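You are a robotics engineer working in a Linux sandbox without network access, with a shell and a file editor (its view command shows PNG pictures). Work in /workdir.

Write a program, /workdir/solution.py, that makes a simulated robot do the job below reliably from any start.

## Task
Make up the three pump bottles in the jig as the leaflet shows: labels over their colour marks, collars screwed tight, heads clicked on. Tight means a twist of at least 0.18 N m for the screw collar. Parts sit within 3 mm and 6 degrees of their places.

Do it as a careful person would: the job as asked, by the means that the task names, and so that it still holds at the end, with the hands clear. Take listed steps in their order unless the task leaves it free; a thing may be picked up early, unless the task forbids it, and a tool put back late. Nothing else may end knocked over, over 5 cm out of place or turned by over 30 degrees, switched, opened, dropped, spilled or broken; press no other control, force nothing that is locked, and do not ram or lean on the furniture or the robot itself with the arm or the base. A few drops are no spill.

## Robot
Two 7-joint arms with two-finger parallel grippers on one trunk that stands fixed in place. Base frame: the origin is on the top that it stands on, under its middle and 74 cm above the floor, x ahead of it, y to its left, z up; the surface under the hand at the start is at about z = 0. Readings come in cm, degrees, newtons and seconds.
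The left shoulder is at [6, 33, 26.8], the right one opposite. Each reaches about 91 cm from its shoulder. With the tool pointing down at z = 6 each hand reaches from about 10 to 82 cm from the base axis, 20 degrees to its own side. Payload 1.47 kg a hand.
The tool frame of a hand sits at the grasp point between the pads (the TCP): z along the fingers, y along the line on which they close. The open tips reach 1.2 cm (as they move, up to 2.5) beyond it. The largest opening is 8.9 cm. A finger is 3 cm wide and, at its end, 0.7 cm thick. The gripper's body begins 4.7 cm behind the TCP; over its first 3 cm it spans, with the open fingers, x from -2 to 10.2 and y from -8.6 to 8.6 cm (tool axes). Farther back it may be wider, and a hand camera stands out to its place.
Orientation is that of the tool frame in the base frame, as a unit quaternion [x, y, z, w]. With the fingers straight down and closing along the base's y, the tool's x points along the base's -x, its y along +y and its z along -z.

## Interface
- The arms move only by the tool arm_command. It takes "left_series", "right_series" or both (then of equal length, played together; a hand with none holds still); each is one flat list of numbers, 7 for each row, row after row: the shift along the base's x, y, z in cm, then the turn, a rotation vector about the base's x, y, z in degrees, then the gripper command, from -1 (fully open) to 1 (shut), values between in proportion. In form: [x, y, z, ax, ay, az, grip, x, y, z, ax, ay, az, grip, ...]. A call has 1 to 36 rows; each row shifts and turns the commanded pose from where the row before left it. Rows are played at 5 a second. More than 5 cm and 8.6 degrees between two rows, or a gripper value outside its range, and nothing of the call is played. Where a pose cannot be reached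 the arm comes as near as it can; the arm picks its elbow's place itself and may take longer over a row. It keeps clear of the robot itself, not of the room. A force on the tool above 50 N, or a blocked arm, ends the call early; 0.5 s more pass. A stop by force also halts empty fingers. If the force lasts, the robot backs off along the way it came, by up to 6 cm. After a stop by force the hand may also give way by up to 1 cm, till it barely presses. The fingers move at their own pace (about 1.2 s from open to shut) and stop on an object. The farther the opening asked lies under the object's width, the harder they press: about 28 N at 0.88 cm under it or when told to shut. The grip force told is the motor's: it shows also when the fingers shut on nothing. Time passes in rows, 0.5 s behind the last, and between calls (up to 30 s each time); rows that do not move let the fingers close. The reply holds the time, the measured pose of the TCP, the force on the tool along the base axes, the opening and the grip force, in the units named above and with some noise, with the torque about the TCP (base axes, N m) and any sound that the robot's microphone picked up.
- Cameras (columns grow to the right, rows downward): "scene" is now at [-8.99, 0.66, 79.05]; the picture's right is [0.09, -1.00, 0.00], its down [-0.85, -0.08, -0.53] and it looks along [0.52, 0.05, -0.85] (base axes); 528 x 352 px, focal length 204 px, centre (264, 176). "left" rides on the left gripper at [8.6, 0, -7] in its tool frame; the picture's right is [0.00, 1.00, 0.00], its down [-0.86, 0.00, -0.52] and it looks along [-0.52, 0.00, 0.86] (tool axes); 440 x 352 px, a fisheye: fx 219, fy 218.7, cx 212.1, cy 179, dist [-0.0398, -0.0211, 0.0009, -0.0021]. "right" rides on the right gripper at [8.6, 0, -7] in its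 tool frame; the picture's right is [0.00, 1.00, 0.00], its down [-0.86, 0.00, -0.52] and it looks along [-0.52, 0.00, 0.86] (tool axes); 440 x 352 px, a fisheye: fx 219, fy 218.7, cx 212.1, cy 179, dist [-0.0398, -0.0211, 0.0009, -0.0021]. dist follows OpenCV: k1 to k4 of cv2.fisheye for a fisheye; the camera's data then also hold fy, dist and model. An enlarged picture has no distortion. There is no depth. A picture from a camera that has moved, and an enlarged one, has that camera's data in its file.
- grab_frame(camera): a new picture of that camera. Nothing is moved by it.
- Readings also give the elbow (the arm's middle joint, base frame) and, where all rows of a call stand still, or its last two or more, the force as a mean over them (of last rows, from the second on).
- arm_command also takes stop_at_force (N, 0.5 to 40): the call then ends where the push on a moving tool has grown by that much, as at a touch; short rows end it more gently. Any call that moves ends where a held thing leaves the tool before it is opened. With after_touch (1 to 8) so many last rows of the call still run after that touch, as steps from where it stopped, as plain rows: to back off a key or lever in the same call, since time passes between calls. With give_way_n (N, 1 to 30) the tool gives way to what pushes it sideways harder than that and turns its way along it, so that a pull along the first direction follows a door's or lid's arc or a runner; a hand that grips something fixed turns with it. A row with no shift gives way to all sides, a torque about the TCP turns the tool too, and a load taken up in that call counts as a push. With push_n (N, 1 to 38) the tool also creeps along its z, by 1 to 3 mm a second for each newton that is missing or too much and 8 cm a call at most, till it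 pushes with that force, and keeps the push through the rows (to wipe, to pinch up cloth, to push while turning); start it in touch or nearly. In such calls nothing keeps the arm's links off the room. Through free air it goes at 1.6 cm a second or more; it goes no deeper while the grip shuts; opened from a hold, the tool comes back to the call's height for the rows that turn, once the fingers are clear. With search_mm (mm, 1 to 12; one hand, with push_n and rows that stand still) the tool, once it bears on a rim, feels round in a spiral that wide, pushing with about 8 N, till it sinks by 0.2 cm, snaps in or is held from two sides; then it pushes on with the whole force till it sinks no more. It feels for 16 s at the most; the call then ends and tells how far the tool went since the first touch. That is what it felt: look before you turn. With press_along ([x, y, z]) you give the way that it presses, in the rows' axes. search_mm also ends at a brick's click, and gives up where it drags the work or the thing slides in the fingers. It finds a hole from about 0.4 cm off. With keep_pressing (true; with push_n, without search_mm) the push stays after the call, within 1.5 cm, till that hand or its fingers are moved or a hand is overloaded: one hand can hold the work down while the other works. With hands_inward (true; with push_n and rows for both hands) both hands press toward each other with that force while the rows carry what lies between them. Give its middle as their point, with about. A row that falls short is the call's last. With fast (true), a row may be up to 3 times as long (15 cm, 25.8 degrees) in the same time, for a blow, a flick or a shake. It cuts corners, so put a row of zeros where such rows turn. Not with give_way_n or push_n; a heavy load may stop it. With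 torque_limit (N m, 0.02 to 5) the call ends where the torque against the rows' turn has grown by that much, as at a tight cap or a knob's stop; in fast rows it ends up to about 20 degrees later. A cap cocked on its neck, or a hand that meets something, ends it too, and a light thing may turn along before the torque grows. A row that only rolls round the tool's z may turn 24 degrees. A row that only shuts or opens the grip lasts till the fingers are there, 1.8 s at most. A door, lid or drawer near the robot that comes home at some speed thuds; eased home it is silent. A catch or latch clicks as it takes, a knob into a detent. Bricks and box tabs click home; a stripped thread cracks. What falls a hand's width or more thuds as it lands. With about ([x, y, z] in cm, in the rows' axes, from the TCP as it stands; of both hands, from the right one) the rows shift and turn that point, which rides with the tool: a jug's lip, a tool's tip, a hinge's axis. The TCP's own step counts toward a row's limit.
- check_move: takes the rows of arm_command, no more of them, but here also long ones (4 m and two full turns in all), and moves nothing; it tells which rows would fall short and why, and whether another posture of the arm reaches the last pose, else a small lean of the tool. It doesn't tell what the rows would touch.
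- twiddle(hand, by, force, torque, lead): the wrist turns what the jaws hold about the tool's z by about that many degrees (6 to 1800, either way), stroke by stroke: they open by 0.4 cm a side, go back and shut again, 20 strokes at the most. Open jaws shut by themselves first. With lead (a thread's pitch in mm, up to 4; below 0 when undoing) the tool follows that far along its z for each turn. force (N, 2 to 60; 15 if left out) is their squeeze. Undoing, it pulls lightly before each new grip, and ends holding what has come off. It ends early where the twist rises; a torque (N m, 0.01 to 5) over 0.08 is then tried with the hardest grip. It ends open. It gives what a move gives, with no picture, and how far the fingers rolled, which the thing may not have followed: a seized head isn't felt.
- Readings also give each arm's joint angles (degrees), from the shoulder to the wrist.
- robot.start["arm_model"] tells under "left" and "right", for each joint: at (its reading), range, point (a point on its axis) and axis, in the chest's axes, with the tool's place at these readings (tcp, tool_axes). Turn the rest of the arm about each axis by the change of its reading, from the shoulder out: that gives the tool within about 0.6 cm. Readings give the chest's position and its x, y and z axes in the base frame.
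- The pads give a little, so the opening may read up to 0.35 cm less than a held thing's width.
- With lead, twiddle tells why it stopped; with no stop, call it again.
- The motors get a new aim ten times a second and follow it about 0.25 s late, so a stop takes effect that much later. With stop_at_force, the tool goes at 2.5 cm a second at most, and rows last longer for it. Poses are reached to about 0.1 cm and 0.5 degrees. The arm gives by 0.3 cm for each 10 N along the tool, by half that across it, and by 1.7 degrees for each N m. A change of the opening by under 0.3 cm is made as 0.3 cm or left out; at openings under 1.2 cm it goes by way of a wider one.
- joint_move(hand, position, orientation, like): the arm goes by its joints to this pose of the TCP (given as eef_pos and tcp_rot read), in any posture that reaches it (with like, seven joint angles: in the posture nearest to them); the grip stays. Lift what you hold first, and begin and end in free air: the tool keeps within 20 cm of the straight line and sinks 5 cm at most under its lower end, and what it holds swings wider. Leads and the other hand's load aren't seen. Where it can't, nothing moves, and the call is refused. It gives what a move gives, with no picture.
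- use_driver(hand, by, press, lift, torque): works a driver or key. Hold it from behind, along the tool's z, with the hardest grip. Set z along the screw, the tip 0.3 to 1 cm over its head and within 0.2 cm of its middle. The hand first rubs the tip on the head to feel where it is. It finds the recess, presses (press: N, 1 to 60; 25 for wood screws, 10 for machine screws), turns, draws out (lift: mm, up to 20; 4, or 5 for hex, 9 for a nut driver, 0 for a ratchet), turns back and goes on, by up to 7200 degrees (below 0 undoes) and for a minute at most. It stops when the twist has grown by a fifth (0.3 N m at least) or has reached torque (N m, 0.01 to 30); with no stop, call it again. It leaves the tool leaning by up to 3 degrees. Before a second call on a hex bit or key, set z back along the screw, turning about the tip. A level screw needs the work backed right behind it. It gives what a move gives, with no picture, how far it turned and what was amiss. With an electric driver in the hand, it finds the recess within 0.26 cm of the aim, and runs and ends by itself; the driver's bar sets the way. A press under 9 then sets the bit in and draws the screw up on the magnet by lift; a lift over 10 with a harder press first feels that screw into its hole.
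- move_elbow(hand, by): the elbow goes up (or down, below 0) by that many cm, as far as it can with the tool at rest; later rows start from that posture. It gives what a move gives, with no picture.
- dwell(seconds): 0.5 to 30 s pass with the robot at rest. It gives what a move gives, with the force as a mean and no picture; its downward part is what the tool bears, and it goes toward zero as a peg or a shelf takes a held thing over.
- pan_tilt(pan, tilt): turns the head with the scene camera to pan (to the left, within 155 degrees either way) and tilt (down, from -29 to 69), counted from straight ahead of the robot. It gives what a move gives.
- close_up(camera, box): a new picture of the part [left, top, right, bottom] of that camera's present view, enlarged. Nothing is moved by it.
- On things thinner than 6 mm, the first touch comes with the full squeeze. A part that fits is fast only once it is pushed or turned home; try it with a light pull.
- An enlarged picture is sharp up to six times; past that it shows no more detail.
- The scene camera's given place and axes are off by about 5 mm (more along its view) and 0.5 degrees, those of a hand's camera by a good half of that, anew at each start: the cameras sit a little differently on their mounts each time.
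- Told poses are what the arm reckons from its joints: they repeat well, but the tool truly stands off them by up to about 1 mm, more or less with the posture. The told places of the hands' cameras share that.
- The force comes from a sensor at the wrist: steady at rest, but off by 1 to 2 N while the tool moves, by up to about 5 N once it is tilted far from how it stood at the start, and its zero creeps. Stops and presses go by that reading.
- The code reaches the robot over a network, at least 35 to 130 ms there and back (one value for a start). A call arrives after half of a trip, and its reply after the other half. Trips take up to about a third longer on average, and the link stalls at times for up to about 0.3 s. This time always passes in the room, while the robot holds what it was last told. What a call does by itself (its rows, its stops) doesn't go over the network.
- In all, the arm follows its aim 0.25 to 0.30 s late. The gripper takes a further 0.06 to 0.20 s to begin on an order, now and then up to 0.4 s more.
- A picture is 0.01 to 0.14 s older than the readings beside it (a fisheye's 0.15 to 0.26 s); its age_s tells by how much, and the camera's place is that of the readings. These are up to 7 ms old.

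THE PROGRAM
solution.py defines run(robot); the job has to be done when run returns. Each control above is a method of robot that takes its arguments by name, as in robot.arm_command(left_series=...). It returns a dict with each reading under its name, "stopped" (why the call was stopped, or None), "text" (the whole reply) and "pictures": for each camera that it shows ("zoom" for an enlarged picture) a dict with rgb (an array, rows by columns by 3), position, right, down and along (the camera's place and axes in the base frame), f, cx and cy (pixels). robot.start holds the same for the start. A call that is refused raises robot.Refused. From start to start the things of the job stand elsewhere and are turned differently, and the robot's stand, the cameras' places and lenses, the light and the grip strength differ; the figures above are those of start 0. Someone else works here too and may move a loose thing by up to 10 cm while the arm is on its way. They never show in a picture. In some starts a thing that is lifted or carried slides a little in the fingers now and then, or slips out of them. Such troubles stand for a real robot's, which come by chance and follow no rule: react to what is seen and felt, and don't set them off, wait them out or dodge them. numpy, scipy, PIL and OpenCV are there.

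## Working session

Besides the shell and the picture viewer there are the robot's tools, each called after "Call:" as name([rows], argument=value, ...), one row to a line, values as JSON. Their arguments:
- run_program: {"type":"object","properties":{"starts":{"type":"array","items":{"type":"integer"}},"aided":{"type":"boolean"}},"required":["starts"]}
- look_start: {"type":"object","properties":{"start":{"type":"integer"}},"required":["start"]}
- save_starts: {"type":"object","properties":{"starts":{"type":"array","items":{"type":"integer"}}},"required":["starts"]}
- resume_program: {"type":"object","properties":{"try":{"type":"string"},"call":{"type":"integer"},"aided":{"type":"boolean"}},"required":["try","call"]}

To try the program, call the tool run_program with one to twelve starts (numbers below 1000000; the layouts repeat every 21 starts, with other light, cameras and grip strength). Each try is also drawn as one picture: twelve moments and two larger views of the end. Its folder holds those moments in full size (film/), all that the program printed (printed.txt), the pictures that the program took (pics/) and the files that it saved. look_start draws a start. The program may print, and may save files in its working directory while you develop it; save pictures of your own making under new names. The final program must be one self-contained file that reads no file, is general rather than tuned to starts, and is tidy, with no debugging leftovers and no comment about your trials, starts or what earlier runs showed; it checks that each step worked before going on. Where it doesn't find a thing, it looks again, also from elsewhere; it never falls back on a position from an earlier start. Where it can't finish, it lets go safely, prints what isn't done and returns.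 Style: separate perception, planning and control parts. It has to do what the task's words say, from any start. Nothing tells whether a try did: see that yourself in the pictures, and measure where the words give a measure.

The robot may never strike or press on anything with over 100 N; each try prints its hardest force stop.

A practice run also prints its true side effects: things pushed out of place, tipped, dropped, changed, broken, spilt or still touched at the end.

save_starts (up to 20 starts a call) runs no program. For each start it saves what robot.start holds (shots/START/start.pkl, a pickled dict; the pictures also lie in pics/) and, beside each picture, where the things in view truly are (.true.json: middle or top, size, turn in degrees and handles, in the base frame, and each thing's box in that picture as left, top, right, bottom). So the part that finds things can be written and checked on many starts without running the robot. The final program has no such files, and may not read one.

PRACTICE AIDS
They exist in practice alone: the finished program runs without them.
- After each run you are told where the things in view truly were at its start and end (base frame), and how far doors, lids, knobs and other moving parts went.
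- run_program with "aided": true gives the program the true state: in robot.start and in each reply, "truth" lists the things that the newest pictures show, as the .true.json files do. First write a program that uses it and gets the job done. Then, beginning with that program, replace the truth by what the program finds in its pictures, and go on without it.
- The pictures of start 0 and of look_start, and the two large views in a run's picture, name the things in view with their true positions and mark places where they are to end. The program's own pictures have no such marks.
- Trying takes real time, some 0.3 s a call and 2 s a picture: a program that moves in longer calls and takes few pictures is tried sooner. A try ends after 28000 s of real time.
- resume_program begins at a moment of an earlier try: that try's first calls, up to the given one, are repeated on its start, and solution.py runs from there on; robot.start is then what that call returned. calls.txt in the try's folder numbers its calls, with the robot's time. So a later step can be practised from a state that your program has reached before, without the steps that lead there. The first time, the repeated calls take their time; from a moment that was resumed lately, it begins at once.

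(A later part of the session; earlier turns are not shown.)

```bash
cd /workdir; cat src/c_view.py src/d_colour.py src/e_fit.py
```

```text
# ---------------------------------------------------------------------------------------------
# Perception: pictures, and the poses of the things in them.
# ---------------------------------------------------------------------------------------------

class Camera:
    """What has been learnt of a camera: the error of its told pose and its colour cast."""

    def __init__(self, name):
        self.name = name
        self.correction = np.eye(4)
        self.white = None


class View:
    """A picture, with the spheres that the robot filled when it was taken."""

    def __init__(self, camera, picture, told, robot_spheres):
        self.camera, self.told, self.robot_spheres = camera, told, robot_spheres
        self.rgb = np.asarray(picture["rgb"], np.uint8)
        self.size = np.array(self.rgb.shape[1::-1])
        self.focal = np.array([picture["f"], picture.get("fy", picture["f"])])
        self.centre = np.array([picture["cx"], picture["cy"]]) - 0.5
        self.distortion = picture["dist"] if picture.get("model") == "fisheye" else None
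        self.maps = {}

    @property
    def T(self):
        return self.told @ self.camera.correction

    @property
    def eye(self):
        return self.T[:3, 3]

    def local(self, points, T=None):
        T = self.T if T is None else T
        return (np.asarray(points, float) - T[:3, 3]) @ T[:3, :3]

    def pixels(self, local):
        if self.distortion is None:
            return self.centre + self.focal * local[..., :2] / np.maximum(local[..., 2:], 1e-2)
        radius = np.linalg.norm(local[..., :2], axis=-1, keepdims=True) + 1e-9
        slant = np.arctan2(radius, local[..., 2:])
        bent = slant * np.polyval([*self.distortion[::-1], 1], np.minimum(slant, 1.3) ** 2)
        return self.centre + self.focal * local[..., :2] * bent / radius

    def project(self, points):
        return self.pixels(self.local(points))

    def scale(self, point):
        """Pixels to a cm at a point."""
        local = self.local(point)
        return self.focal[0] / max(local[2] if self.distortion is None else np.linalg.norm(local), 1.0)

    def sample(self, image, pixels):
        rows = np.asarray(pixels, np.float32).reshape(len(pixels), -1, 2)
        values = cv2.remap(image, rows, None, cv2.INTER_LINEAR, borderMode=cv2.BORDER_REPLICATE)
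        return values.reshape(np.shape(pixels)[:-1] + image.shape[2:])

    def inside(self, pixels):
        """Which pixels lie in the picture and, for a fisheye, in its lit circle."""
        good = np.all((pixels > 1) & (pixels < self.size - 2), axis=-1)
        if self.distortion is not None:
            good &= np.linalg.norm((pixels - self.centre) / self.focal, axis=-1) < 0.93
        return good

    def paint(self, mask, points):
        """Fills the picture of a convex body."""
        local = self.local(points)
        local = local[local[:, 2] > 0.1 * np.linalg.norm(local, axis=1)]
        if len(local) >= 3:
            rim = local[cv2.convexHull((local[:, :2] / local[:, 2:]).astype(np.float32), returnPoints=False)[:, 0]]
            rim = np.linspace(rim, np.roll(rim, -1, axis=0), 6, endpoint=False, axis=1).reshape(-1, 3)
            cv2.fillPoly(mask, [np.rint(self.pixels(rim) * 8).astype(np.int32)], 1, shift=3)

    def robot_mask(self):
        if "robot" not in self.maps:
            mask = np.zeros(self.rgb.shape[:2], np.uint8)
            around = np.arange(12) * np.pi / 6
            for *centre, radius in self.robot_spheres:
                out = np.array(centre) - self.eye
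                if out @ self.T[:3, 2] > 0 and np.linalg.norm(out) > radius + 1:
                    R = axes(out, self.T[:3, 0] + 0.01)
                    self.paint(mask, centre + 1.1 * radius * (np.outer(np.cos(around), R[:, 0])
                                                             + np.outer(np.sin(around), R[:, 1])))
            self.maps["robot"] = cv2.dilate(mask, np.ones((5, 5), np.uint8))
        return self.maps["robot"]

    def cover(self, things=()):
        """A mask of the pixels that the robot or one of the things takes up."""
        mask = self.robot_mask().copy()
        for thing in things:
            for piece in thing.pieces:
                self.paint(mask, apply(thing.T, piece.points))
        return mask

    def read(self, image, points, cover):
        """The image's values at points of the room, and which of the points are in plain view."""
        local = self.local(points)
        pixels = self.pixels(local)
        seen = self.inside(pixels) & (local[..., 2] > 1) & (self.sample(cover, pixels) == 0)
        return self.sample(image, pixels), seen


def grid(xs, ys, z, step):
    """Points of a level grid, with x along the first axis."""
    X, Y = np.meshgrid(np.arange(xs[0], xs[1] + 1e-6, step), np.arange(ys[0], ys[1] + 1e-6, step), indexing="ij")
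    return np.stack([X, Y, np.full_like(X, z)], axis=-1)


def find_bench(view):
    """The rough bench frame, from the blue board with the pale jig on it, and how well they match."""
    rgb = view.rgb.astype(np.float32) + 4
    blue, cover, step = np.log(rgb[..., 2] / rgb[..., 0]), view.cover(), 0.5
    near = grid((-22, 18), (-42, 42), 0, step)
    on_jig = within(near, JIG_SPAN)
    by_jig = within(near, ((-6, 9), (-16, 16)))
    board = np.where(within(near, BOARD_SPAN), 1.0 * ~by_jig, -1.0)
    jig = np.where(on_jig, -1.0, 1.0 * within(near, ((-4.5, 7.5), (-17, 17))))
    best = (-1.0, None)
    for yaw in range(-12, 13, 2):
        frame = pose(turn(UP, yaw))
        places = apply(frame, grid((-5, 80), (-80, 70), 0, step))
        score = 0
        for template, height in ((board, BOARD_TOP), (jig, JIG_TOP)):
            values, seen = view.read(blue, places + height * UP, cover)
            low, high = np.percentile(values[seen], (30, 93))
            signed = np.clip((values - (low + high) / 2) / (high - low) * 4, -1, 1) * seen
            score = score + cv2.matchTemplate(signed.astype(np.float32), template.astype(np.float32), cv2.TM_CCORR)
        score /= np.abs(board).sum() + np.abs(jig).sum()
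        i, j = np.unravel_index(np.argmax(score), score.shape)
        if score[i, j] > best[0]:
            best = (score[i, j], shifted(frame, places[i, j] - apply(frame, near[0, 0])))
    return best[1], best[0]


def find_leaflet(view, bench):
    """The pose of the leaning leaflet: the band of white paper and black print behind the board."""
    rgb = view.rgb.astype(np.float32) + 4
    grey = np.log(rgb.mean(axis=2))
    print_ = np.minimum(cv2.morphologyEx(grey, cv2.MORPH_BLACKHAT, np.ones((5, 5), np.uint8)), 0.3)
    plane = bench @ pose(turn((0, 1, 0), LEAFLET_LEAN), (LEAFLET_FOOT, 0, 0))
    sheet = grid((4, LEAFLET_LENGTH - 2), (-45, 45), 0, 0.5)[..., ::-1]
    cover = view.cover([Thing("rack", FIXTURES["rack"], shifted(bench, 3 * UP))])
    score = 0
    for image in (grey + print_, print_, np.log(rgb[..., 2] / rgb[..., 0])):
        values, seen = view.read(image, apply(plane, sheet), cover)
        score = score + ((values - values[seen].mean()) / values[seen].std() * seen).sum(axis=0)
    offset = sheet[0, np.argmax(np.convolve(score, np.ones(int(4 * LEAFLET_HALF) + 1), "same")), 1]
    return plane @ pose(None, (0, offset, 0))


def cached(make):
    """Lets a view remember the image that `make` derives from it."""
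    def lookup(view):
        if make not in view.maps:
            view.maps[make] = np.ascontiguousarray(make(view), np.float32)
        return view.maps[make]
    return lookup


@cached
def smoothed(view):
    return cv2.GaussianBlur(view.rgb.astype(np.float32), (0, 0), 0.7 if view.distortion is not None else 1.0)


@cached
def brightness(view):
    return 2 * np.log(smoothed(view).mean(axis=2) + 6)


def balance(camera, views, bench):
    """Takes the lit parts of the jig's top as the camera's white."""
    spots = np.concatenate([grid((x, x), (-13, 13), JIG_TOP, 0.5) for x in (-3.4, 3.4)])
    colours = np.concatenate([values[seen] for values, seen in
                              (view.read(smoothed(view), apply(bench, spots), view.cover()) for view in views)])
    light = colours.sum(axis=1)
    camera.white = np.median(colours[light >= np.median(light)], axis=0)


def ramp(values, low, high):
    return np.clip((values - low) / (high - low), 0, 1)


@cached
def tones(view):
    """Log ratios of red and of blue to green, and log lightness, all against white."""
    rgb = (smoothed(view) + 3) / (view.camera.white + 3)
    return [np.log(rgb[..., 0] / rgb[..., 1]), np.log(rgb[..., 2] / rgb[..., 1]), np.log(rgb.mean(axis=2))]


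@cached
def pinkness(view):
    red, blue, _ = tones(view)
    return ramp(red + 0.5 * blue, 0.18, 0.5)


@cached
def greenness(view):
    red, blue, _ = tones(view)
    return ramp(-red - blue, 0.25, 0.65) * ramp(-red, 0.05, 0.25)


@cached
def blueness(view):
    red, blue, _ = tones(view)
    return ramp(blue - red, 0.4, 0.75) * ramp(blue, 0.1, 0.25)


@cached
def yellowness(view):
    red, blue, _ = tones(view)
    return ramp(-red - blue, 0.1, 0.28) * ramp(red, -0.05, 0.05)


@cached
def blackness(view):
    """Black plastic is dark, or a plain grey where a lamp glints on it."""
    red, blue, light = tones(view)
    red, blue = (cv2.GaussianBlur(tone, (0, 0), 1.0) for tone in (red, blue))
    plain = ramp(np.hypot(red + 0.03, 0.5 * (blue - 0.08)), 0.09, 0.04)
    unsaturated = ramp(np.hypot(red + 0.03, blue - 0.08), 0.4, 0.25)
    return np.minimum(0.8 * ramp(-light, 0.8, 1.6) + 0.45 * plain, 1) * unsaturated


@cached
def whiteness(view):
    red, blue, light = tones(view)
    return ramp(np.hypot(red, blue - 0.01), 0.13, 0.06) * ramp(light, -1.4, -0.8) * (0.75 + 0.25 * ramp(light, -0.6, 0.3))


EVIDENCE = {"pink bottle": pinkness, "green bottle": greenness, "blue bottle": blueness,
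            "collar": yellowness, "head": blackness, "insert": whiteness}


class Edges:
    """Points of a model that ought to lie on edges in one view, and the edges found near them."""

    def __init__(self, view, model, T, evidence, cover, reach):
        self.view = view
        self.scale = view.scale(apply(T, model.middle))
        spacing = max(model.size / 14, 1.5 / self.scale)
        groups = [(self._trace(model.outlined, T, spacing), evidence(view), 1)] if model.outlined else []
        for rim, facing, polarity in model.rims:
            if facing * T[:3, 2] @ unit(view.eye - apply(T, rim.centre)) > 0.3:
                groups.append((self._trace([rim], T, spacing), brightness(view), polarity))
        found = [self._search(*trace, image, sign, cover, max(reach * self.scale, 2.5)) for trace, image, sign in groups]
        empty = (np.zeros((0, 3)), np.zeros((0, 2)), np.zeros((0, 2)), np.zeros(0), np.zeros(0))
        self.points, self.normals, self.targets, self.strength, self.support = map(np.concatenate, zip(empty, *found))

    def _trace(self, pieces, T, spacing):
        """Evenly spaced points on the joint silhouette of some pieces, their pixels and outward normals."""
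        view, hulls, traces = self.view, [], []
        depth = max(view.local(apply(T, pieces[0].centre))[2], 1.0)
        for piece in pieces:
            flat = self._flat(T, piece.points)
            order = cv2.convexHull(flat.astype(np.float32), returnPoints=False)[:, 0]
            order = np.append(order, order[0])
            run = np.append(0, np.cumsum(np.linalg.norm(np.diff(flat[order], axis=0), axis=1)))
            at = np.linspace(0, run[-1], max(8, int(run[-1] * depth / spacing)), endpoint=False)
            edge = np.minimum(np.searchsorted(run, at, "right"), len(run) - 1) - 1
            a, b = piece.points[order[edge]], piece.points[order[edge + 1]]
            share = (at - run[edge]) / np.maximum(run[edge + 1] - run[edge], 1e-12)
            traces.append((a + share[:, None] * (b - a), unit(b - a)))
            hulls.append(flat[order])
        points, ways = [], []
        for k, (P, way) in enumerate(traces):
            flat, keep = self._flat(T, P), np.ones(len(P), bool)
            for hull in hulls[:k] + hulls[k + 1:]:
                outward = unit(np.diff(hull, axis=0))[:, ::-1] * (1, -1)
                keep &= (flat @ outward.T - (hull[:-1] * outward).sum(axis=1)).max(axis=1) > 0.06 / depth
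            points.append(P[keep])
            ways.append(way[keep])
        points, ways = np.vstack(points), np.vstack(ways)
        pixels = view.project(apply(T, points))
        return points, pixels, unit(view.project(apply(T, points + 0.02 * ways)) - pixels)[:, ::-1] * (1, -1)

    def _flat(self, T, points):
        local = self.view.local(apply(T, points))
        return local[:, :2] / np.maximum(local[:, 2:], 0.5)

    def _search(self, points, pixels, normals, image, polarity, cover, reach):
        """Along each normal, where the image steps down the most."""
        view, count, window = self.view, 10, 4
        offsets = np.arange(-count - window, count + window + 1) * reach / count
        lines = pixels[:, None] + offsets[:, None] * normals[:, None]
        if len(points):
            open_ = view.inside(lines) & (view.sample(cover, lines) == 0)
            keep = open_[:, count - 2:-count + 2].all(axis=1)
            points, pixels, normals, lines, open_ = points[keep], pixels[keep], normals[keep], lines[keep], open_[keep]
        if not len(points):
            return points, normals, pixels, np.zeros(0), np.zeros(0)
        kernel = np.sign(np.arange(-window, window + 1.0))[None] / window

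        def steps(values):
            return -cv2.filter2D(values, -1, kernel)[:, window:-window]

        step = np.clip(polarity * steps(view.sample(image, lines)), 0, 1) * open_[:, window:-window]
        change = np.linalg.norm(steps(view.sample(smoothed(view), lines)), axis=2)
        merit = np.sqrt(step) * change / (change.max(axis=1, keepdims=True) + 4)
        best = np.argmax((merit * (1 - 0.35 * np.linspace(-1, 1, 2 * count + 1) ** 2))[:, 1:-1], axis=1) + 1
        rows = np.arange(len(best))
        before, here, after = (merit[rows, best + k] for k in (-1, 0, 1))
        shift = np.clip((after - before) / np.maximum(4 * here - 2 * (before + after), 1e-6), -1, 1)
        targets = pixels + ((best + shift - count) * reach / count)[:, None] * normals
        return points, normals, targets, np.minimum(here * 1.5, 1), np.minimum(merit[:, count] * 1.5, 1)

    def misses(self, T, eye=None):
        """How far, in cm, each point lies outside its edge."""
        pixels = self.view.pixels(self.view.local(apply(T, self.points), eye))
        return ((pixels - self.targets) * self.normals).sum(axis=1) / self.scale


class Fit:
    """The pose of a model that best matches the edges in some views.

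    `spread` says how far the pose may leave the guess: cm along and degrees about the axes of
    `frame`. The mounting errors of `cameras` are found along with it. `score`, from 0 to 1, tells
    how much of the outline lies on an edge.
    """

    MOUNT_SPREAD = (0.3, 0.3, 0.4, 0.4, 0.4, 0.4)

    def __init__(self, model, guess, views, evidence, spread, reaches, covers=None, frame=np.eye(3), cameras=()):
        self.model, self.guess, self.frame, self.cameras = model, guess, frame, list(cameras)
        covers = covers or [view.robot_mask() for view in views]
        self.spread = np.concatenate([spread] + [self.MOUNT_SPREAD] * len(cameras)).astype(float)
        self.spread.reshape(-1, 6)[:, 3:] *= np.pi / 180
        x = np.zeros(len(self.spread))
        for k, camera in enumerate(self.cameras, 1):
            x[6 * k:6 * k + 6] = *camera.correction[:3, 3], *rot_log(camera.correction[:3, :3])
        for reach in reaches:
            self.edges = [Edges(view, model, self._pose(x), evidence, cover, reach) for view, cover in zip(views, covers)]
            self.edges = [e for e in self.edges if len(e.points) >= 6]
            if self.edges:
                x = self._improve(x, reach)
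            for k, camera in enumerate(self.cameras, 1):
                camera.correction = self._mount(x, k)
        self.T = self._pose(x)
        self.scores = {e.view: float(np.mean(e.strength / (1 + (e.misses(self.T) / self._noise(e, 0.06)) ** 2)))
                       for e in self.edges}
        weights = [len(e.points) * e.scale for e in self.edges]
        self.score = float(np.average(list(self.scores.values()), weights=weights)) if self.edges else 0.0

    def _pose(self, x):
        R = rot_exp(self.frame @ x[3:6]) @ self.guess[:3, :3]
        return pose(R, apply(self.guess, self.model.middle) + self.frame @ x[:3] - R @ self.model.middle)

    @staticmethod
    def _mount(x, k):
        return pose(rot_exp(x[6 * k + 3:6 * k + 6]), x[6 * k:6 * k + 3])

    @staticmethod
    def _noise(edges, floor):
        return math.hypot(floor, 0.9 / edges.scale)

    def _misses(self, x):
        T = self._pose(x)
        mounts = {camera: self._mount(x, k) for k, camera in enumerate(self.cameras, 1)}
        return np.concatenate([e.misses(T, e.view.told @ mounts.get(e.view.camera, e.view.camera.correction))
                               for e in self.edges])

    def _improve(self, x, reach):
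        misses = self._misses(x)
        J = np.column_stack([(self._misses(x + 1e-4 * d) - misses) / 1e-4 for d in np.eye(len(x))])
        noise = np.concatenate([np.full(len(e.points), self._noise(e, 0.03)) for e in self.edges])
        trust = np.concatenate([e.strength ** 2 * 24 / max(len(e.points), 24) for e in self.edges]) / noise ** 2
        step = np.zeros(len(x))
        for width in (1.0, 0.5, 0.25, 0.25):
            weights = trust / (1 + ((misses + J @ step) / np.maximum(noise, width * reach)) ** 2) ** 2
            step = -np.linalg.solve(J.T @ (weights[:, None] * J) + np.diag(self.spread ** -2),
                                    J.T @ (weights * misses) + x / self.spread ** 2)
        return x + step


class JigTop:
    """The model of the jig's top face, in the bench frame."""

    middle = np.array([0.0, 0.0, JIG_TOP])
    size = 5.0
    outlined = []
    rims = [(Piece((JIG_TOP, 0, 4.5, 13.5)), 1, 1)] + [
        (Piece((JIG_TOP, 0, POCKET_HALF, POCKET_HALF), at=(0.0, y)), 1, -1) for y in POCKET_PLACES]


def centre_jig(view, bench):
    """The bench frame moved to where a view shows the jig's bright top with its three pockets."""
    step, near = 0.2, grid((-6, 6), (-15, 15), JIG_TOP, 0.2)
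    pockets = np.any([within(near - (0, y, 0), [(-POCKET_HALF, POCKET_HALF)] * 2) for y in POCKET_PLACES], axis=0)
    template = np.where(pockets, -1.0, np.where(within(near, JIG_SPAN), 1.0, -0.5))
    places, best = grid((-10, 10), (-19, 19), JIG_TOP, step), (-1.0, bench)
    for yaw in range(-4, 5):
        frame = bench @ pose(turn(UP, yaw))
        values, seen = view.read(brightness(view), apply(frame, places), view.cover())
        values[~seen] = np.median(values)
        score = cv2.matchTemplate(values, template.astype(np.float32), cv2.TM_CCOEFF_NORMED)
        i, j = np.unravel_index(np.argmax(score), score.shape)
        if score[i, j] > best[0]:
            best = (score[i, j], frame @ pose(None, places[i, j] - near[0, 0]))
    return best[1]
```

```bash
cd /workdir; cat src/f_find.py
```

```text
def hiders(view, point, things):
    """Those of the things that can come between a camera and something at a point."""
    def before(thing, piece):
        local, eye = (apply(inverse(thing.T), p) - piece.centre for p in (point, view.eye))
        nearest = np.clip(local, -piece.half, piece.half)
        return (eye - nearest) @ (local - nearest) < 0

    return [thing for thing in things if any(before(thing, piece) for piece in thing.pieces)]


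def blockers(world, but=None):
    """The things that stand up from the table, save one."""
    things = [t for t in world.fixtures() if t.name in ("jig", "rack", "post")]
    return things + [part for part in world.parts if part is not but]


def sightings(world, views, part):
    """Places on the ground over which most views show the colour of a part, the likeliest first."""
    step, kind = 0.4, part.kind
    places = world.grounded(apply(world.bench, grid((-36, 32), (-60, 59), 0, step)))
    points = places + min(kind.width / 2, 1.2) * UP
    things = blockers(world) + [Thing("leaflet", LEAFLET, shifted(world.leaflet, (-1, 0, 0)))]
    raised_ = places[..., 2] > JIG_TOP - 1
    votes, weights = 0, 0.02
    for view in views:
        values, seen = view.read(EVIDENCE[part.name](view), points, view.cover(things))
        seen[raised_] = view.read(values, points[raised_], view.cover([t for t in things if t.name not in ("jig", "rack")]))[1]
        weight = seen * 30 / np.maximum(np.linalg.norm(points - view.eye, axis=-1), 30)
        votes, weights = votes + weight * values, weights + weight
    votes = (votes / weights * world.on_table(places, 0.5)).astype(np.float32)
    size = min(kind.width / 3, 1.2) / step
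    blobs = cv2.GaussianBlur(votes, (0, 0), size)
    if kind is not BOTTLE:
        blobs -= cv2.GaussianBlur(votes, (0, 0), 3.5 * size)
    peaks = np.argwhere((blobs >= cv2.dilate(blobs, np.ones((13, 13), np.uint8))) & (blobs > 0.12))
    return [places[i, j] for i, j in sorted(peaks, key=lambda peak: -blobs[tuple(peak)])]


def best_views(views, point, things, count):
    """The sharpest of the views in which a point is in plain sight, with what covers each."""
    usable = []
    for view in sorted(views, key=lambda v: -v.scale(point)):
        cover = view.cover(hiders(view, point, things))
        if view.read(cover, point[None], cover)[1][0]:
            usable.append((view, cover))
        if len(usable) == count:
            break
    return [view for view, _ in usable], [cover for _, cover in usable]


RESTING = (1.5, 1.5, 0.05, 0.2, 0.2, 25)
ANYHOW = (1.0, 1.0, 0.6, 15, 15, 15)
SUNK = (0.5, 0.5, 0.5, 3, 3, 15)
IN_HAND = (0.4, 0.03, 0.3, 0.3, 8, 1.5)
FINE = (0.3, 0.2, 0.12)


def search_pose(world, part, place, views):
    """The best fit of a part that lies anyhow near a place on the ground, or None if no view shows it."""
    kind, evidence = part.kind, EVIDENCE[part.name]
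    views, covers = best_views(views, place + UP, blockers(world, part), 4)
    if not views:
        return None
    long = kind.size > 4
    guesses = [kind.laid(turn(UP, yaw) @ R, place) for R, period in kind.rests + kind.leans
               for yaw in range(0, period or 1, 15 if long else 30)]
    if long:
        guesses += [shifted(T, slide * T[:3, 2]) for T in guesses[::2] if T[2, 2] < 0.5 for slide in (-2.5, 2.5)]
    reach = 0.5 + kind.size / 5
    fits = [Fit(kind, T, views[:3], evidence, RESTING, (reach, reach / 2), covers[:3]) for T in guesses]
    fits = [Fit(kind, fit.T, views, evidence, ANYHOW, (0.6, *FINE), covers)
            for fit in sorted(fits, key=lambda f: -f.score)[:6]]
    return prefer_resting(part, sorted(fits, key=lambda f: -f.score)[:3], views, covers)


def prefer_resting(part, fits, views, covers):
    """The best fit that lies flat on the ground near one of some free fits, unless the first is clearly better."""
    kind, flats = part.kind, []
    for fit in fits:
        R, middle = kind.levelled(fit.T[:3, :3]), apply(fit.T, kind.middle)
        T = min((kind.laid(R, np.append(middle[:2], z)) for z in (0.0, BOARD_TOP, JIG_TOP, RACK_TOP)),
                key=lambda T: abs(apply(T, kind.middle)[2] - middle[2]))
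        flats.append(Fit(kind, T, views, EVIDENCE[part.name], RESTING, FINE, covers))
    flat = max(flats, key=lambda f: f.score)
    return fits[0] if fits[0].score > flat.score + 0.1 else flat


def refit(world, part, views, spread, reaches=(0.6, *FINE), hidden_by=()):
    """The fit of a part near where it is thought to be."""
    covers = [view.cover([*hiders(view, part.middle, blockers(world, part)), *hidden_by]) for view in views]
    return Fit(part.shape, part.T, views, EVIDENCE[part.name], spread, reaches, covers)


def measure(world, part, views):
    """The best fit of a part in close views of it, or None."""
    if part.sunk:
        return refit(world, part, views, SUNK, (1.0, 0.6, *FINE))
    return search_pose(world, part, world.grounded(part.middle), views)


def candidates(world, part, views, ruled_out):
    """Fits of a missing part to some views, the best first, each with the pocket that it would be in."""
    def fresh(point, others):
        return all(math.dist(point[:2], other[:2]) > 1.5 for other in others)

    kind, found = part.kind, []
    taken = [p.middle for p in world.parts if p.name == part.name] + [place for name, place in ruled_out if name == part.name]
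    holes = [(shifted(world.seat(kind, pocket), kind.perch * UP), pocket) for pocket in world.vacant(part)]
    if kind is INSERT:
        holes += [(world.bench @ pose(None, (*hole, RACK_TOP)), None) for hole in RACK_HOLES]
    for part.T, part.pocket in holes:
        if fresh(part.middle, taken):
            near, _ = best_views(views, part.middle, blockers(world), 4)
            found.append((refit(world, part, near, (0.3, 0.3, 0.1, 1, 1, 30)), part.pocket))
    part.pocket = None
    for place in [place for place in sightings(world, views, part) if fresh(place, taken)][:3]:
        if not any(fit.score > 0.5 for fit, _ in found):
            fit = search_pose(world, part, place, views)
            found += [(fit, None)] if fit and fresh(apply(fit.T, kind.middle), taken) else []
    return sorted(found, key=lambda item: -item[0].score)


def fit_in_hand(part, T, view, tool, width):
    """The fit of a part that was at T and may have slid or swung between the pads since."""
    pads, fits = tool @ pose(None, (0, 0, finger_reach(width) - 0.8)), []
    for swing in (0, -8, 8, -20, 20):
        guess = pads @ pose(turn((0, 1, 0), swing)) @ inverse(pads) @ T
        fits.append(Fit(part.kind, guess, [view], EVIDENCE[part.name], IN_HAND, (0.9, 0.5, *FINE), frame=tool[:3, :3]))
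    best = max(fits, key=lambda fit: fit.score)
    return best if best.score > fits[0].score + 0.05 else fits[0]


def face_colour(world, views, image, T, centre, half, but=None):
    """The mean of an image over a patch that faces along the x axis of T, and how well it was seen."""
    patch = apply(T, centre + grid((-half[1], half[1]), (-half[0], half[0]), 0, 0.3)[..., ::-1])
    middle, total, weight = apply(T, centre), 0.0, 0.0
    for view in views:
        facing = T[:3, 0] @ unit(view.eye - middle)
        if facing > 0.2:
            cover = view.cover(hiders(view, middle + 0.3 * T[:3, 0], blockers(world, but)))
            values, seen = view.read(image(view), patch, cover)
            share = min(facing * view.scale(middle) / 5, 1) / seen.size
            total, weight = total + share * values[seen].sum(), weight + share * seen.sum()
    return total / max(weight, 1e-6), weight


def label_chances(world, bottle, views):
    """For each side of a bottle, how much it looks like the labelled one: 0.5 where it was not seen."""
    chances = []
    for side in range(4):
        colour, weight = face_colour(world, views, EVIDENCE[bottle.name], bottle.T @ pose(turn(UP, 90 * side)),
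                                     np.array([2.2, 0, 5.5]), (1.0, 1.8), bottle)
        chances.append(0.5 + (0.5 - colour) * min(weight / 0.5, 1))
    return np.array(chances)


def turn_to_label(world, bottle, views):
    """Turns a bottle's frame to the side that most likely bears the label; tells whether that is certain."""
    chances = label_chances(world, bottle, views)
    bottle.T = bottle.T @ pose(turn(UP, 90 * np.argmax(chances)))
    second, best = np.sort(chances)[-2:]
    print("label", bottle.name, chances)  # DEV
    return best > 0.7 and best - second > 0.15


def read_marks(world, views):
    """The colours of the marks in front of the pockets, or None if the views leave them in doubt."""
    front = world.bench @ pose(turn(UP, 180))
    found = {}
    for colour, (pocket, y) in itertools.product(COLOURS, enumerate(POCKET_PLACES)):
        value, weight = face_colour(world, views, EVIDENCE[f"{colour} bottle"], front, np.array([4.5, -y, 3.55]), (1.5, 0.45))
        found[colour, pocket] = value * min(weight / 0.5, 1)
    orders = sorted((sum(found[colour, pocket] for pocket, colour in enumerate(order)), order)
                    for order in itertools.permutations(COLOURS))
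    return orders[-1][1] if orders[-1][0] - orders[-2][0] > 0.5 else None
```

```bash
cd /workdir; cat src/k_kin.py src/l_plan.py
```

```text
# ---------------------------------------------------------------------------------------------
# Planning: where the arms can go without touching anything.
# ---------------------------------------------------------------------------------------------

class Kinematics:
    """An arm's joints. Link frames coincide with the base axes when all joints read zero."""

    def __init__(self, model, chest):
        self.limits = np.radians(model["range"])
        self.points = np.array(model["point"]) + chest
        self._set_axes(unit(model["axis"]))
        self.rest = pose(np.array(model["tool_axes"]).T, np.array(model["tcp"]) + chest)
        frames = self.frames(-np.radians([model["at"]]))[0]
        self.points = np.array([apply(frames[i], self.points[i]) for i in range(7)])
        self._set_axes(np.array([frames[i, :3, :3] @ self.axes[i] for i in range(7)]))
        self.rest = frames[7] @ self.rest
        self.shoulder = self.points[0]
        self.side = math.copysign(1, self.shoulder[1] - chest[1])
        rows = [(link, beads(np.multiply(a, (1, self.side, 1)), np.multiply(b, (1, self.side, 1)), radius))
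                for link, a, b, radius in LINKS]
        self.link_of = np.concatenate([np.full(len(spheres), link) for link, spheres in rows])
        self.links = np.vstack([spheres for _, spheres in rows])
        self.links[:, :2] += self.shoulder[:2]

    def _set_axes(self, joint_axes):
        self.axes = joint_axes
        self.skew = np.array([np.cross(np.eye(3), a) for a in joint_axes])
        self.skew2 = self.skew @ self.skew

    def frames(self, Q):
        """Poses of the fixed foot and the seven links, for each row of joint angles."""
        steps = np.zeros((len(Q), 7, 4, 4))
        R = np.eye(3) + np.sin(Q)[..., None, None] * self.skew + (1 - np.cos(Q))[..., None, None] * self.skew2
        steps[..., :3, :3] = R
        steps[..., :3, 3] = self.points - (R @ self.points[..., None])[..., 0]
        steps[..., 3, 3] = 1
        frames = np.empty((len(Q), 8, 4, 4))
        frames[:, 0] = np.eye(4)
        for i in range(7):
            frames[:, i + 1] = frames[:, i] @ steps[:, i]
        return frames

    def tool(self, Q):
        return self.frames(Q)[:, 7] @ self.rest

    def spheres(self, Q, hand):
        """Spheres round the links and then those of `hand`, for each row of joint angles."""
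        frames = self.frames(Q)
        F = frames[:, self.link_of]
        links = np.empty((len(Q), len(self.links), 4))
        links[..., :3] = (F[..., :3, :3] @ self.links[:, :3, None])[..., 0] + F[..., :3, 3]
        links[..., 3] = self.links[:, 3]
        return np.concatenate([links, carried(frames[:, 7] @ self.rest, hand)], axis=1)

    def _motions(self, Q):
        """The tool's pose, and how each joint shifts and turns it."""
        frames = self.frames(Q)
        tool = frames[:, 7] @ self.rest
        A = (frames[:, :7, :3, :3] @ self.axes[..., None])[..., 0]
        P = (frames[:, :7, :3, :3] @ self.points[..., None])[..., 0] + frames[:, :7, :3, 3]
        return tool, np.concatenate([np.cross(A, tool[:, None, :3, 3] - P) / 30, A], axis=2)

    def swivel(self, Q):
        """The joint motion that swings the elbow and leaves the tool at rest."""
        return np.linalg.svd(self._motions(Q)[1])[0][..., 6]

    def _step(self, Q, goals, damping):
        tool, J = self._motions(Q)
        error = np.concatenate([(goals[..., :3, 3] - tool[:, :3, 3]) / 30,
                                rot_log(goals[..., :3, :3] @ tool[:, :3, :3].transpose(0, 2, 1))], axis=1)
        weights = np.linalg.solve(J.transpose(0, 2, 1) @ J + damping * np.eye(6), error[..., None])
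        return (J @ weights)[..., 0], np.linalg.norm(error, axis=1)

    def solve(self, goals, seeds, rounds=40):
        """Joint angles near each seed that reach its goal, and which of them do."""
        Q = np.array(seeds, float)
        for _ in range(rounds):
            step, error = self._step(Q, goals, 2e-3)
            step *= np.minimum(1, 0.5 / (np.abs(step).max(axis=1, keepdims=True) + 1e-9))
            Q += step
            Q[:, 6] = (Q[:, 6] + np.pi) % (2 * np.pi) - np.pi
            Q = np.clip(Q, self.limits[:, 0], self.limits[:, 1])
        return Q, self._step(Q, goals, 2e-3)[1] < 1e-3

    def follow(self, Q, paths):
        """The joint angles that the controller passes through along each path of close poses."""
        Q = np.array(Q, float)
        trace, good = [], np.ones(len(Q), bool)
        for k in range(paths.shape[1]):
            before = Q
            for _ in range(3):
                step, error = self._step(Q, paths[:, k], 1e-5)
                Q = Q + np.clip(step, -0.5, 0.5)
            good &= (error < 3e-3) & (np.abs(Q - before).max(axis=1) < 0.45)
            trace.append(Q)
        return np.stack(trace, axis=1), good

    def slack(self, Q):
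        """Degrees left to the nearest joint limit."""
        return np.degrees(np.minimum(Q - self.limits[:, 0], self.limits[:, 1] - Q).min(axis=-1))


class Space:
    """Distances from spheres to a set of things, up to FAR."""

    FAR = 5.0

    def __init__(self, things, doubt=0.0):
        self.solids, self.doubt = [], doubt
        for thing in things:
            for piece in thing.pieces:
                R = thing.T[:3, :3]
                self.solids.append((apply(thing.T, piece.centre), R, np.abs(R) @ piece.half, piece))

    def clearance(self, spheres):
        """The least gap of each set of spheres along the last but one axis; negative on overlap."""
        flat = spheres.reshape(-1, 4)
        x, y, z, radius = np.ascontiguousarray(flat.T)
        radius = radius + self.doubt
        reach = radius + self.FAR
        gaps = np.full(len(flat), self.FAR)
        for centre, R, extent, piece in self.solids:
            near = np.flatnonzero(np.abs(z - centre[2]) < extent[2] + reach)
            near = near[np.abs(y[near] - centre[1]) < extent[1] + reach[near]]
            near = near[np.abs(x[near] - centre[0]) < extent[0] + reach[near]]
            if len(near):
                q = np.abs((flat[near, :3] - centre) @ R) - piece.half
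                across = self._box(q[:, 0] + piece.corner, q[:, 1] + piece.corner) - piece.corner
                gaps[near] = np.minimum(gaps[near], self._box(across, q[:, 2]) - radius[near])
        return gaps.reshape(spheres.shape[:-1]).min(axis=-1)

    @staticmethod
    def _box(a, b):
        return np.hypot(np.maximum(a, 0), np.maximum(b, 0)) + np.minimum(np.maximum(a, b), 0)


def sphere_gaps(sets, others):
    """The least gap between each set of spheres and one other set."""
    flat = sets.reshape(-1, 4)
    gaps = (cdist(flat[:, :3], others[:, :3]) - others[:, 3]).min(axis=1) - flat[:, 3]
    return gaps.reshape(sets.shape[:-1]).min(axis=-1)


def lowest(spheres):
    return (spheres[..., 2] - spheres[..., 3]).min(axis=-1)


def straight(poses, steps):
    """The given poses with evenly spaced ones in between."""
    return np.array([poses[0]] + [between(A, B, (k + 1) / steps) for A, B in zip(poses, poses[1:]) for k in range(steps)])


class Station:
    """A posture from which an arm's tool can follow some poses in straight lines."""

    def __init__(self, arm, poses, trace, cost):
        self.arm, self.poses, self.trace, self.cost = arm, poses, trace, cost
        self.choice = None


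class Planner:
    """Finds postures and routes for one arm at a time."""

    HAND_BULK = np.array([(0, 0, -15, 4.5), (0, 0, -9, 5.5), (9, 0, -8.3, 2.2), (0, 4.5, -4, 4.0), (0, -4.5, -4, 4.0)])

    def __init__(self, world, arms):
        self.world, self.arms = world, arms
        self.random = np.random.default_rng(0)
        self.unreached = {arm: np.full((1, 7), np.inf) for arm in arms}

    def other(self, arm):
        return next(a for a in self.arms if a is not arm)

    def space(self, without=()):
        return Space([t for t in self.world.obstacles() if t not in without and t.name not in without],
                     self.world.doubt)

    def link_clearance(self, arm, Q, space):
        """The least gap between the arm's links and the room, its own body or the other arm's foot."""
        kin, other = arm.kin, self.other(arm).kin
        spheres = kin.spheres(Q, self.HAND_BULK)
        link = np.append(kin.link_of, np.full(len(self.HAND_BULK), 7))
        gaps = space.clearance(spheres[:, (link > 1) & (link < 7)])
        gaps = np.minimum(gaps, sphere_gaps(spheres[:, link > 1], other.links[other.link_of < 2]) - 2)
        for outer, inner in ((link >= 5, link <= 2), (link == 7, (link == 3) | (link == 4))):
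            a, b = spheres[:, outer, None], spheres[:, None, inner]
            own = np.linalg.norm(a[..., :3] - b[..., :3], axis=-1) - a[..., 3] - b[..., 3]
            gaps = np.minimum(gaps, own.min(axis=(1, 2)) + 0.5)
        return gaps

    def seeds(self, arm, goals):
        kin = arm.kin
        wrists = goals[:, :3, 3] - 22 * goals[:, :3, 2] - kin.shoulder
        heading = np.degrees(np.arctan2(wrists[:, 1], wrists[:, 0])) * kin.axes[0, 2]
        shapes = np.array([(-swivel, -15, swivel, 110, roll, 75, 0) for swivel in (0, -35, 35) for roll in (0, -90, 90)]
                          + [(-swivel, 25, -swivel, 70, 0, 80, 0) for swivel in (-40, 40)]
                          + [(0, -15, 0, 110, 0, -20, 0)], float)
        seeds = np.repeat(shapes[None], len(goals), axis=0)
        seeds[..., 0] += heading[:, None]
        return np.concatenate([np.radians(seeds), np.broadcast_to(arm.joints, (len(goals), 1, 7))], axis=1)

    def stations(self, arm, courses, space):
        """For each list of tool poses the best station, or None. The hand itself is not checked."""
        steps = 3 + int(max([gap(A, B)[1] for A, B in zip(courses[0], courses[0][1:])], default=0) / 20)
        paths = np.array([straight(poses, steps) for poses in courses])
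        seeds = self.seeds(arm, paths[:, 0])
        owner, Q = np.repeat(np.arange(len(paths)), seeds.shape[1]), seeds.reshape(-1, 7)
        found = [None] * len(paths)
        for _ in range(2):
            cramped = {}
            for k, trace, cost, room in sorted(self._traces(arm, paths, owner, Q, space), key=lambda t: t[2]):
                if room > 1.2 and (found[k] is None or cost < found[k].cost):
                    found[k] = Station(arm, courses[k], trace, cost)
                cramped.setdefault(k, trace[0] if room < 3 else None)
            cramped = {k: q for k, q in cramped.items() if q is not None}
            if not cramped:
                break
            Q, swings = np.array(list(cramped.values())), np.array([-1.3, -0.85, -0.4, 0.4, 0.85, 1.3])
            Q = (Q[:, None] + swings[:, None] * arm.kin.swivel(Q)[:, None]).reshape(-1, 7)
            owner = np.repeat(list(cramped), len(swings))
        return found

    def _traces(self, arm, paths, owner, seeds, space):
        """For each seed that leads along its path: the path's number, the joint angles, a cost and the least gap."""
        kin = arm.kin
        Q, good = kin.solve(paths[owner, 0], seeds)
        good &= (kin.slack(Q) > 6) & (cdist(Q, self.unreached[arm], "chebyshev").min(axis=1) > 0.3)
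        if not good.any():
            return []
        owner = owner[good]
        traces, good = kin.follow(Q[good], paths[owner])
        slack = kin.slack(traces).min(axis=1)
        good &= slack > 6
        if not good.any():
            return []
        owner, traces, slack = owner[good], traces[good], slack[good]
        gaps = self.link_clearance(arm, traces.reshape(-1, 7), space).reshape(len(traces), -1).min(axis=1)
        J = np.degrees(traces)
        costs = (np.maximum(0, 30 - slack) / 20 + np.maximum(0, 4 - gaps) / 2
                 + np.maximum(0, 45 - J[..., 3].min(axis=1)) / 25
                 + np.maximum(0, 25 - np.abs(J[..., 5]).min(axis=1)) / 20
                 + 0.3 * (J[:, 0, 2] / 70) ** 2 + 0.3 * (J[:, 0, 4] / 100) ** 2
                 + np.ptp(J[..., :6], axis=1).max(axis=1) / 100
                 + np.abs(J[:, 0] - np.degrees(arm.joints)).sum(axis=1) / 800)
        return zip(owner, traces, costs, gaps)

    def best_station(self, arms, courses, costs, space, batch=24):
        """The cheapest station of any of the arms for any of the courses (its `choice`), or None."""
        order, best = np.argsort(costs, kind="stable"), None
        for first in range(0, len(order), batch):
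            chosen = order[first:first + batch]
            if best and costs[chosen[0]] + 0.4 > best.cost:
                break
            for arm in arms:
                for k, station in zip(chosen, self.stations(arm, [courses[k] for k in chosen], space)):
                    if station:
                        station.cost, station.choice = station.cost + costs[k], k
                        best = station if not best or station.cost < best.cost else best
        return best

    def viewpoint(self, arms, target, distance, azimuth_cost=None, slants=(27, 42), beyond=None):
        """A station from which a hand's camera has a clear view of a point.

        azimuth_cost rates the direction in which the camera stands off from the point.
        """
        sight = np.array([-LENS[0], 0.0, math.sqrt(distance ** 2 - LENS[0] ** 2)])
        poses, costs = [], []
        for azimuth, slant, roll in itertools.product(range(0, 360, 20), slants, (0, -40, 40, -90, 90, 180)):
            out = level(azimuth) * math.sin(math.radians(slant)) + UP * math.cos(math.radians(slant))
            R = turn(out, roll) @ axes(-out, UP) @ axes(sight, (0, 0, -1)).T
            poses.append(pose(R, target + distance * out - R @ LENS))
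            costs.append(angle(R[:, 2], -UP) / 50 + (azimuth_cost(azimuth) if azimuth_cost else 0))
        poses, costs = np.array(poses), np.array(costs)
        space = self.space()
        lenses = poses[:, :3, :3] @ LENS + poses[:, :3, 3]
        rays = target + unit(lenses - target)[:, None] * np.linspace(1.5, distance, 16)[:, None]
        rays = np.concatenate([rays, np.full((*rays.shape[:2], 1), -self.world.doubt)], axis=2)
        hidden = self.space([beyond, "unseen"]).clearance(rays)
        hands = carried(poses, hand_spheres(WIDEST))
        costs += 3.0 * (hidden < 0.1) + np.maximum(0, 1 - hidden) + np.maximum(0, PART_CEILING - lowest(hands)) / 4
        free = space.clearance(hands) > 2.0
        return self.best_station(arms, poses[free, None], costs[free], space)

    def rest(self, arm, busy=None):
        """A station near the arm's own shoulder, away from the spheres `busy` of the other arm."""
        kin, space = arm.kin, self.space()
        courses, costs = [], []
        for heading, radius, height in itertools.product((20, 0, 45, 80, 120, -25), (26, 34), (6, 18, 30)):
            out = level(heading * kin.side)
            courses.append([pose(axes(-UP + out * height / 30, out), kin.shoulder + radius * out + height * UP)])
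            costs.append(abs(heading - 20) / 100 + radius / 30 + height / 40)
        options = [(station.cost + cost, k, station)
                   for k, (station, cost) in enumerate(zip(self.stations(arm, courses, space), costs)) if station]
        for margin in (9, 5):
            for _, _, station in sorted(options):
                spheres = kin.spheres(station.trace[:1], arm.load())
                moving = spheres[:, np.append(kin.link_of, np.full(len(arm.load()), 7)) > 1]
                if space.clearance(moving)[0] > 3 and (busy is None or sphere_gaps(moving, busy)[0] > margin):
                    return station
        return None

    def route(self, arm, goal):
        """Joint angles to pass through on a free way to `goal`, if possible above all loose parts; or None."""
        route = self._route(arm, goal, PART_CEILING) or self._route(arm, goal, 0.0)
        if route is None:
            self.unreached[arm] = np.vstack([self.unreached[arm], goal])
        return route

    def _route(self, arm, goal, floor):
        kin, other, start = arm.kin, self.other(arm), arm.joints
        space, load = self.space(), arm.load()
        standing = other.kin.spheres(other.joints[None], other.load())[0]

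        def clearance(Q):
            hand = carried(kin.tool(Q), load)
            body = kin.spheres(Q, self.HAND_BULK)[:, np.count_nonzero(kin.link_of < 2):]
            gaps = [space.clearance(hand), self.link_clearance(arm, Q, space), sphere_gaps(body, standing) - 2]
            return np.column_stack([np.min(gaps, axis=0), lowest(hand) - floor + 2.5])

        ends = np.array([start, goal])
        end_gaps, end_tools = clearance(ends) - 0.15, kin.tool(ends)

        def free(Q):
            away = cdist(kin.tool(Q)[:, :3, 3], end_tools[:, :3, 3])
            return (clearance(Q) > np.minimum(2.5, (end_gaps + 0.2 * away[..., None]).min(axis=1))).all(axis=1)

        def passable(a, b):
            count = int(np.degrees(np.abs(b - a) @ (1.2, 1.2, 1, 1, 0.6, 0.6, 0.3)) / 4) + 3
            return free(np.linspace(a, b, count)).all()

        raised = np.array([shifted(T, lift * UP) for lift in (6, 14) for T in end_tools])
        lifted, good = kin.solve(raised, np.vstack([ends, ends]))
        nodes, known = np.vstack([ends, lifted[good]]), {}
        for spread in (0.0, 0.2, 0.4, 0.6, 0.9):
            if spread:
                share = self.random.uniform(-0.1, 1.1, (60, 1))
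                extra = start + share * (goal - start) + self.random.normal(0, spread, (60, 7))
                extra = extra[kin.slack(extra) > 8]
                nodes = np.vstack([nodes, extra[free(extra)][:25]]) if len(extra) else nodes
            way = self._search(nodes, known, passable)
            if way:
                return [q for a, b in zip(way, way[1:]) for q in self._split(kin, nodes[a], nodes[b])]
        return None

    @staticmethod
    def _search(nodes, known, passable, budget=120):
        """The shortest way from node 0 to node 1, checking links only as they are needed."""
        lengths = cdist(*[nodes * (1.2, 1.2, 1, 1, 0.6, 0.6, 0.4)] * 2) + 0.3
        for _ in range(budget):
            for (a, b), good in known.items():
                if not good:
                    lengths[a, b] = lengths[b, a] = 0
            before = dijkstra(lengths, indices=1, return_predecessors=True)[1]
            way = [0]
            while way[-1] > 1 or len(way) == 1:
                way.append(before[way[-1]])
            if way[-1] < 0:
                return None
            for link in zip(way, way[1:]):
                if link not in known:
                    known[link] = passable(*nodes[list(link)])
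                if not known[link]:
                    break
            else:
                return way
        return None

    def _split(self, kin, a, b):
        """Cuts a joint-space line into stretches whose tool paths are straight enough for joint_move."""
        tips = kin.tool(np.linspace(a, b, 9))[:, :3, 3]
        bend = np.linalg.norm(tips - np.linspace(tips[0], tips[-1], 9), axis=1).max()
        if bend < 12 and tips[:, 2].min() > min(tips[0, 2], tips[-1, 2]) - 2.5:
            return [b]
        return self._split(kin, a, (a + b) / 2) + self._split(kin, (a + b) / 2, b)
```

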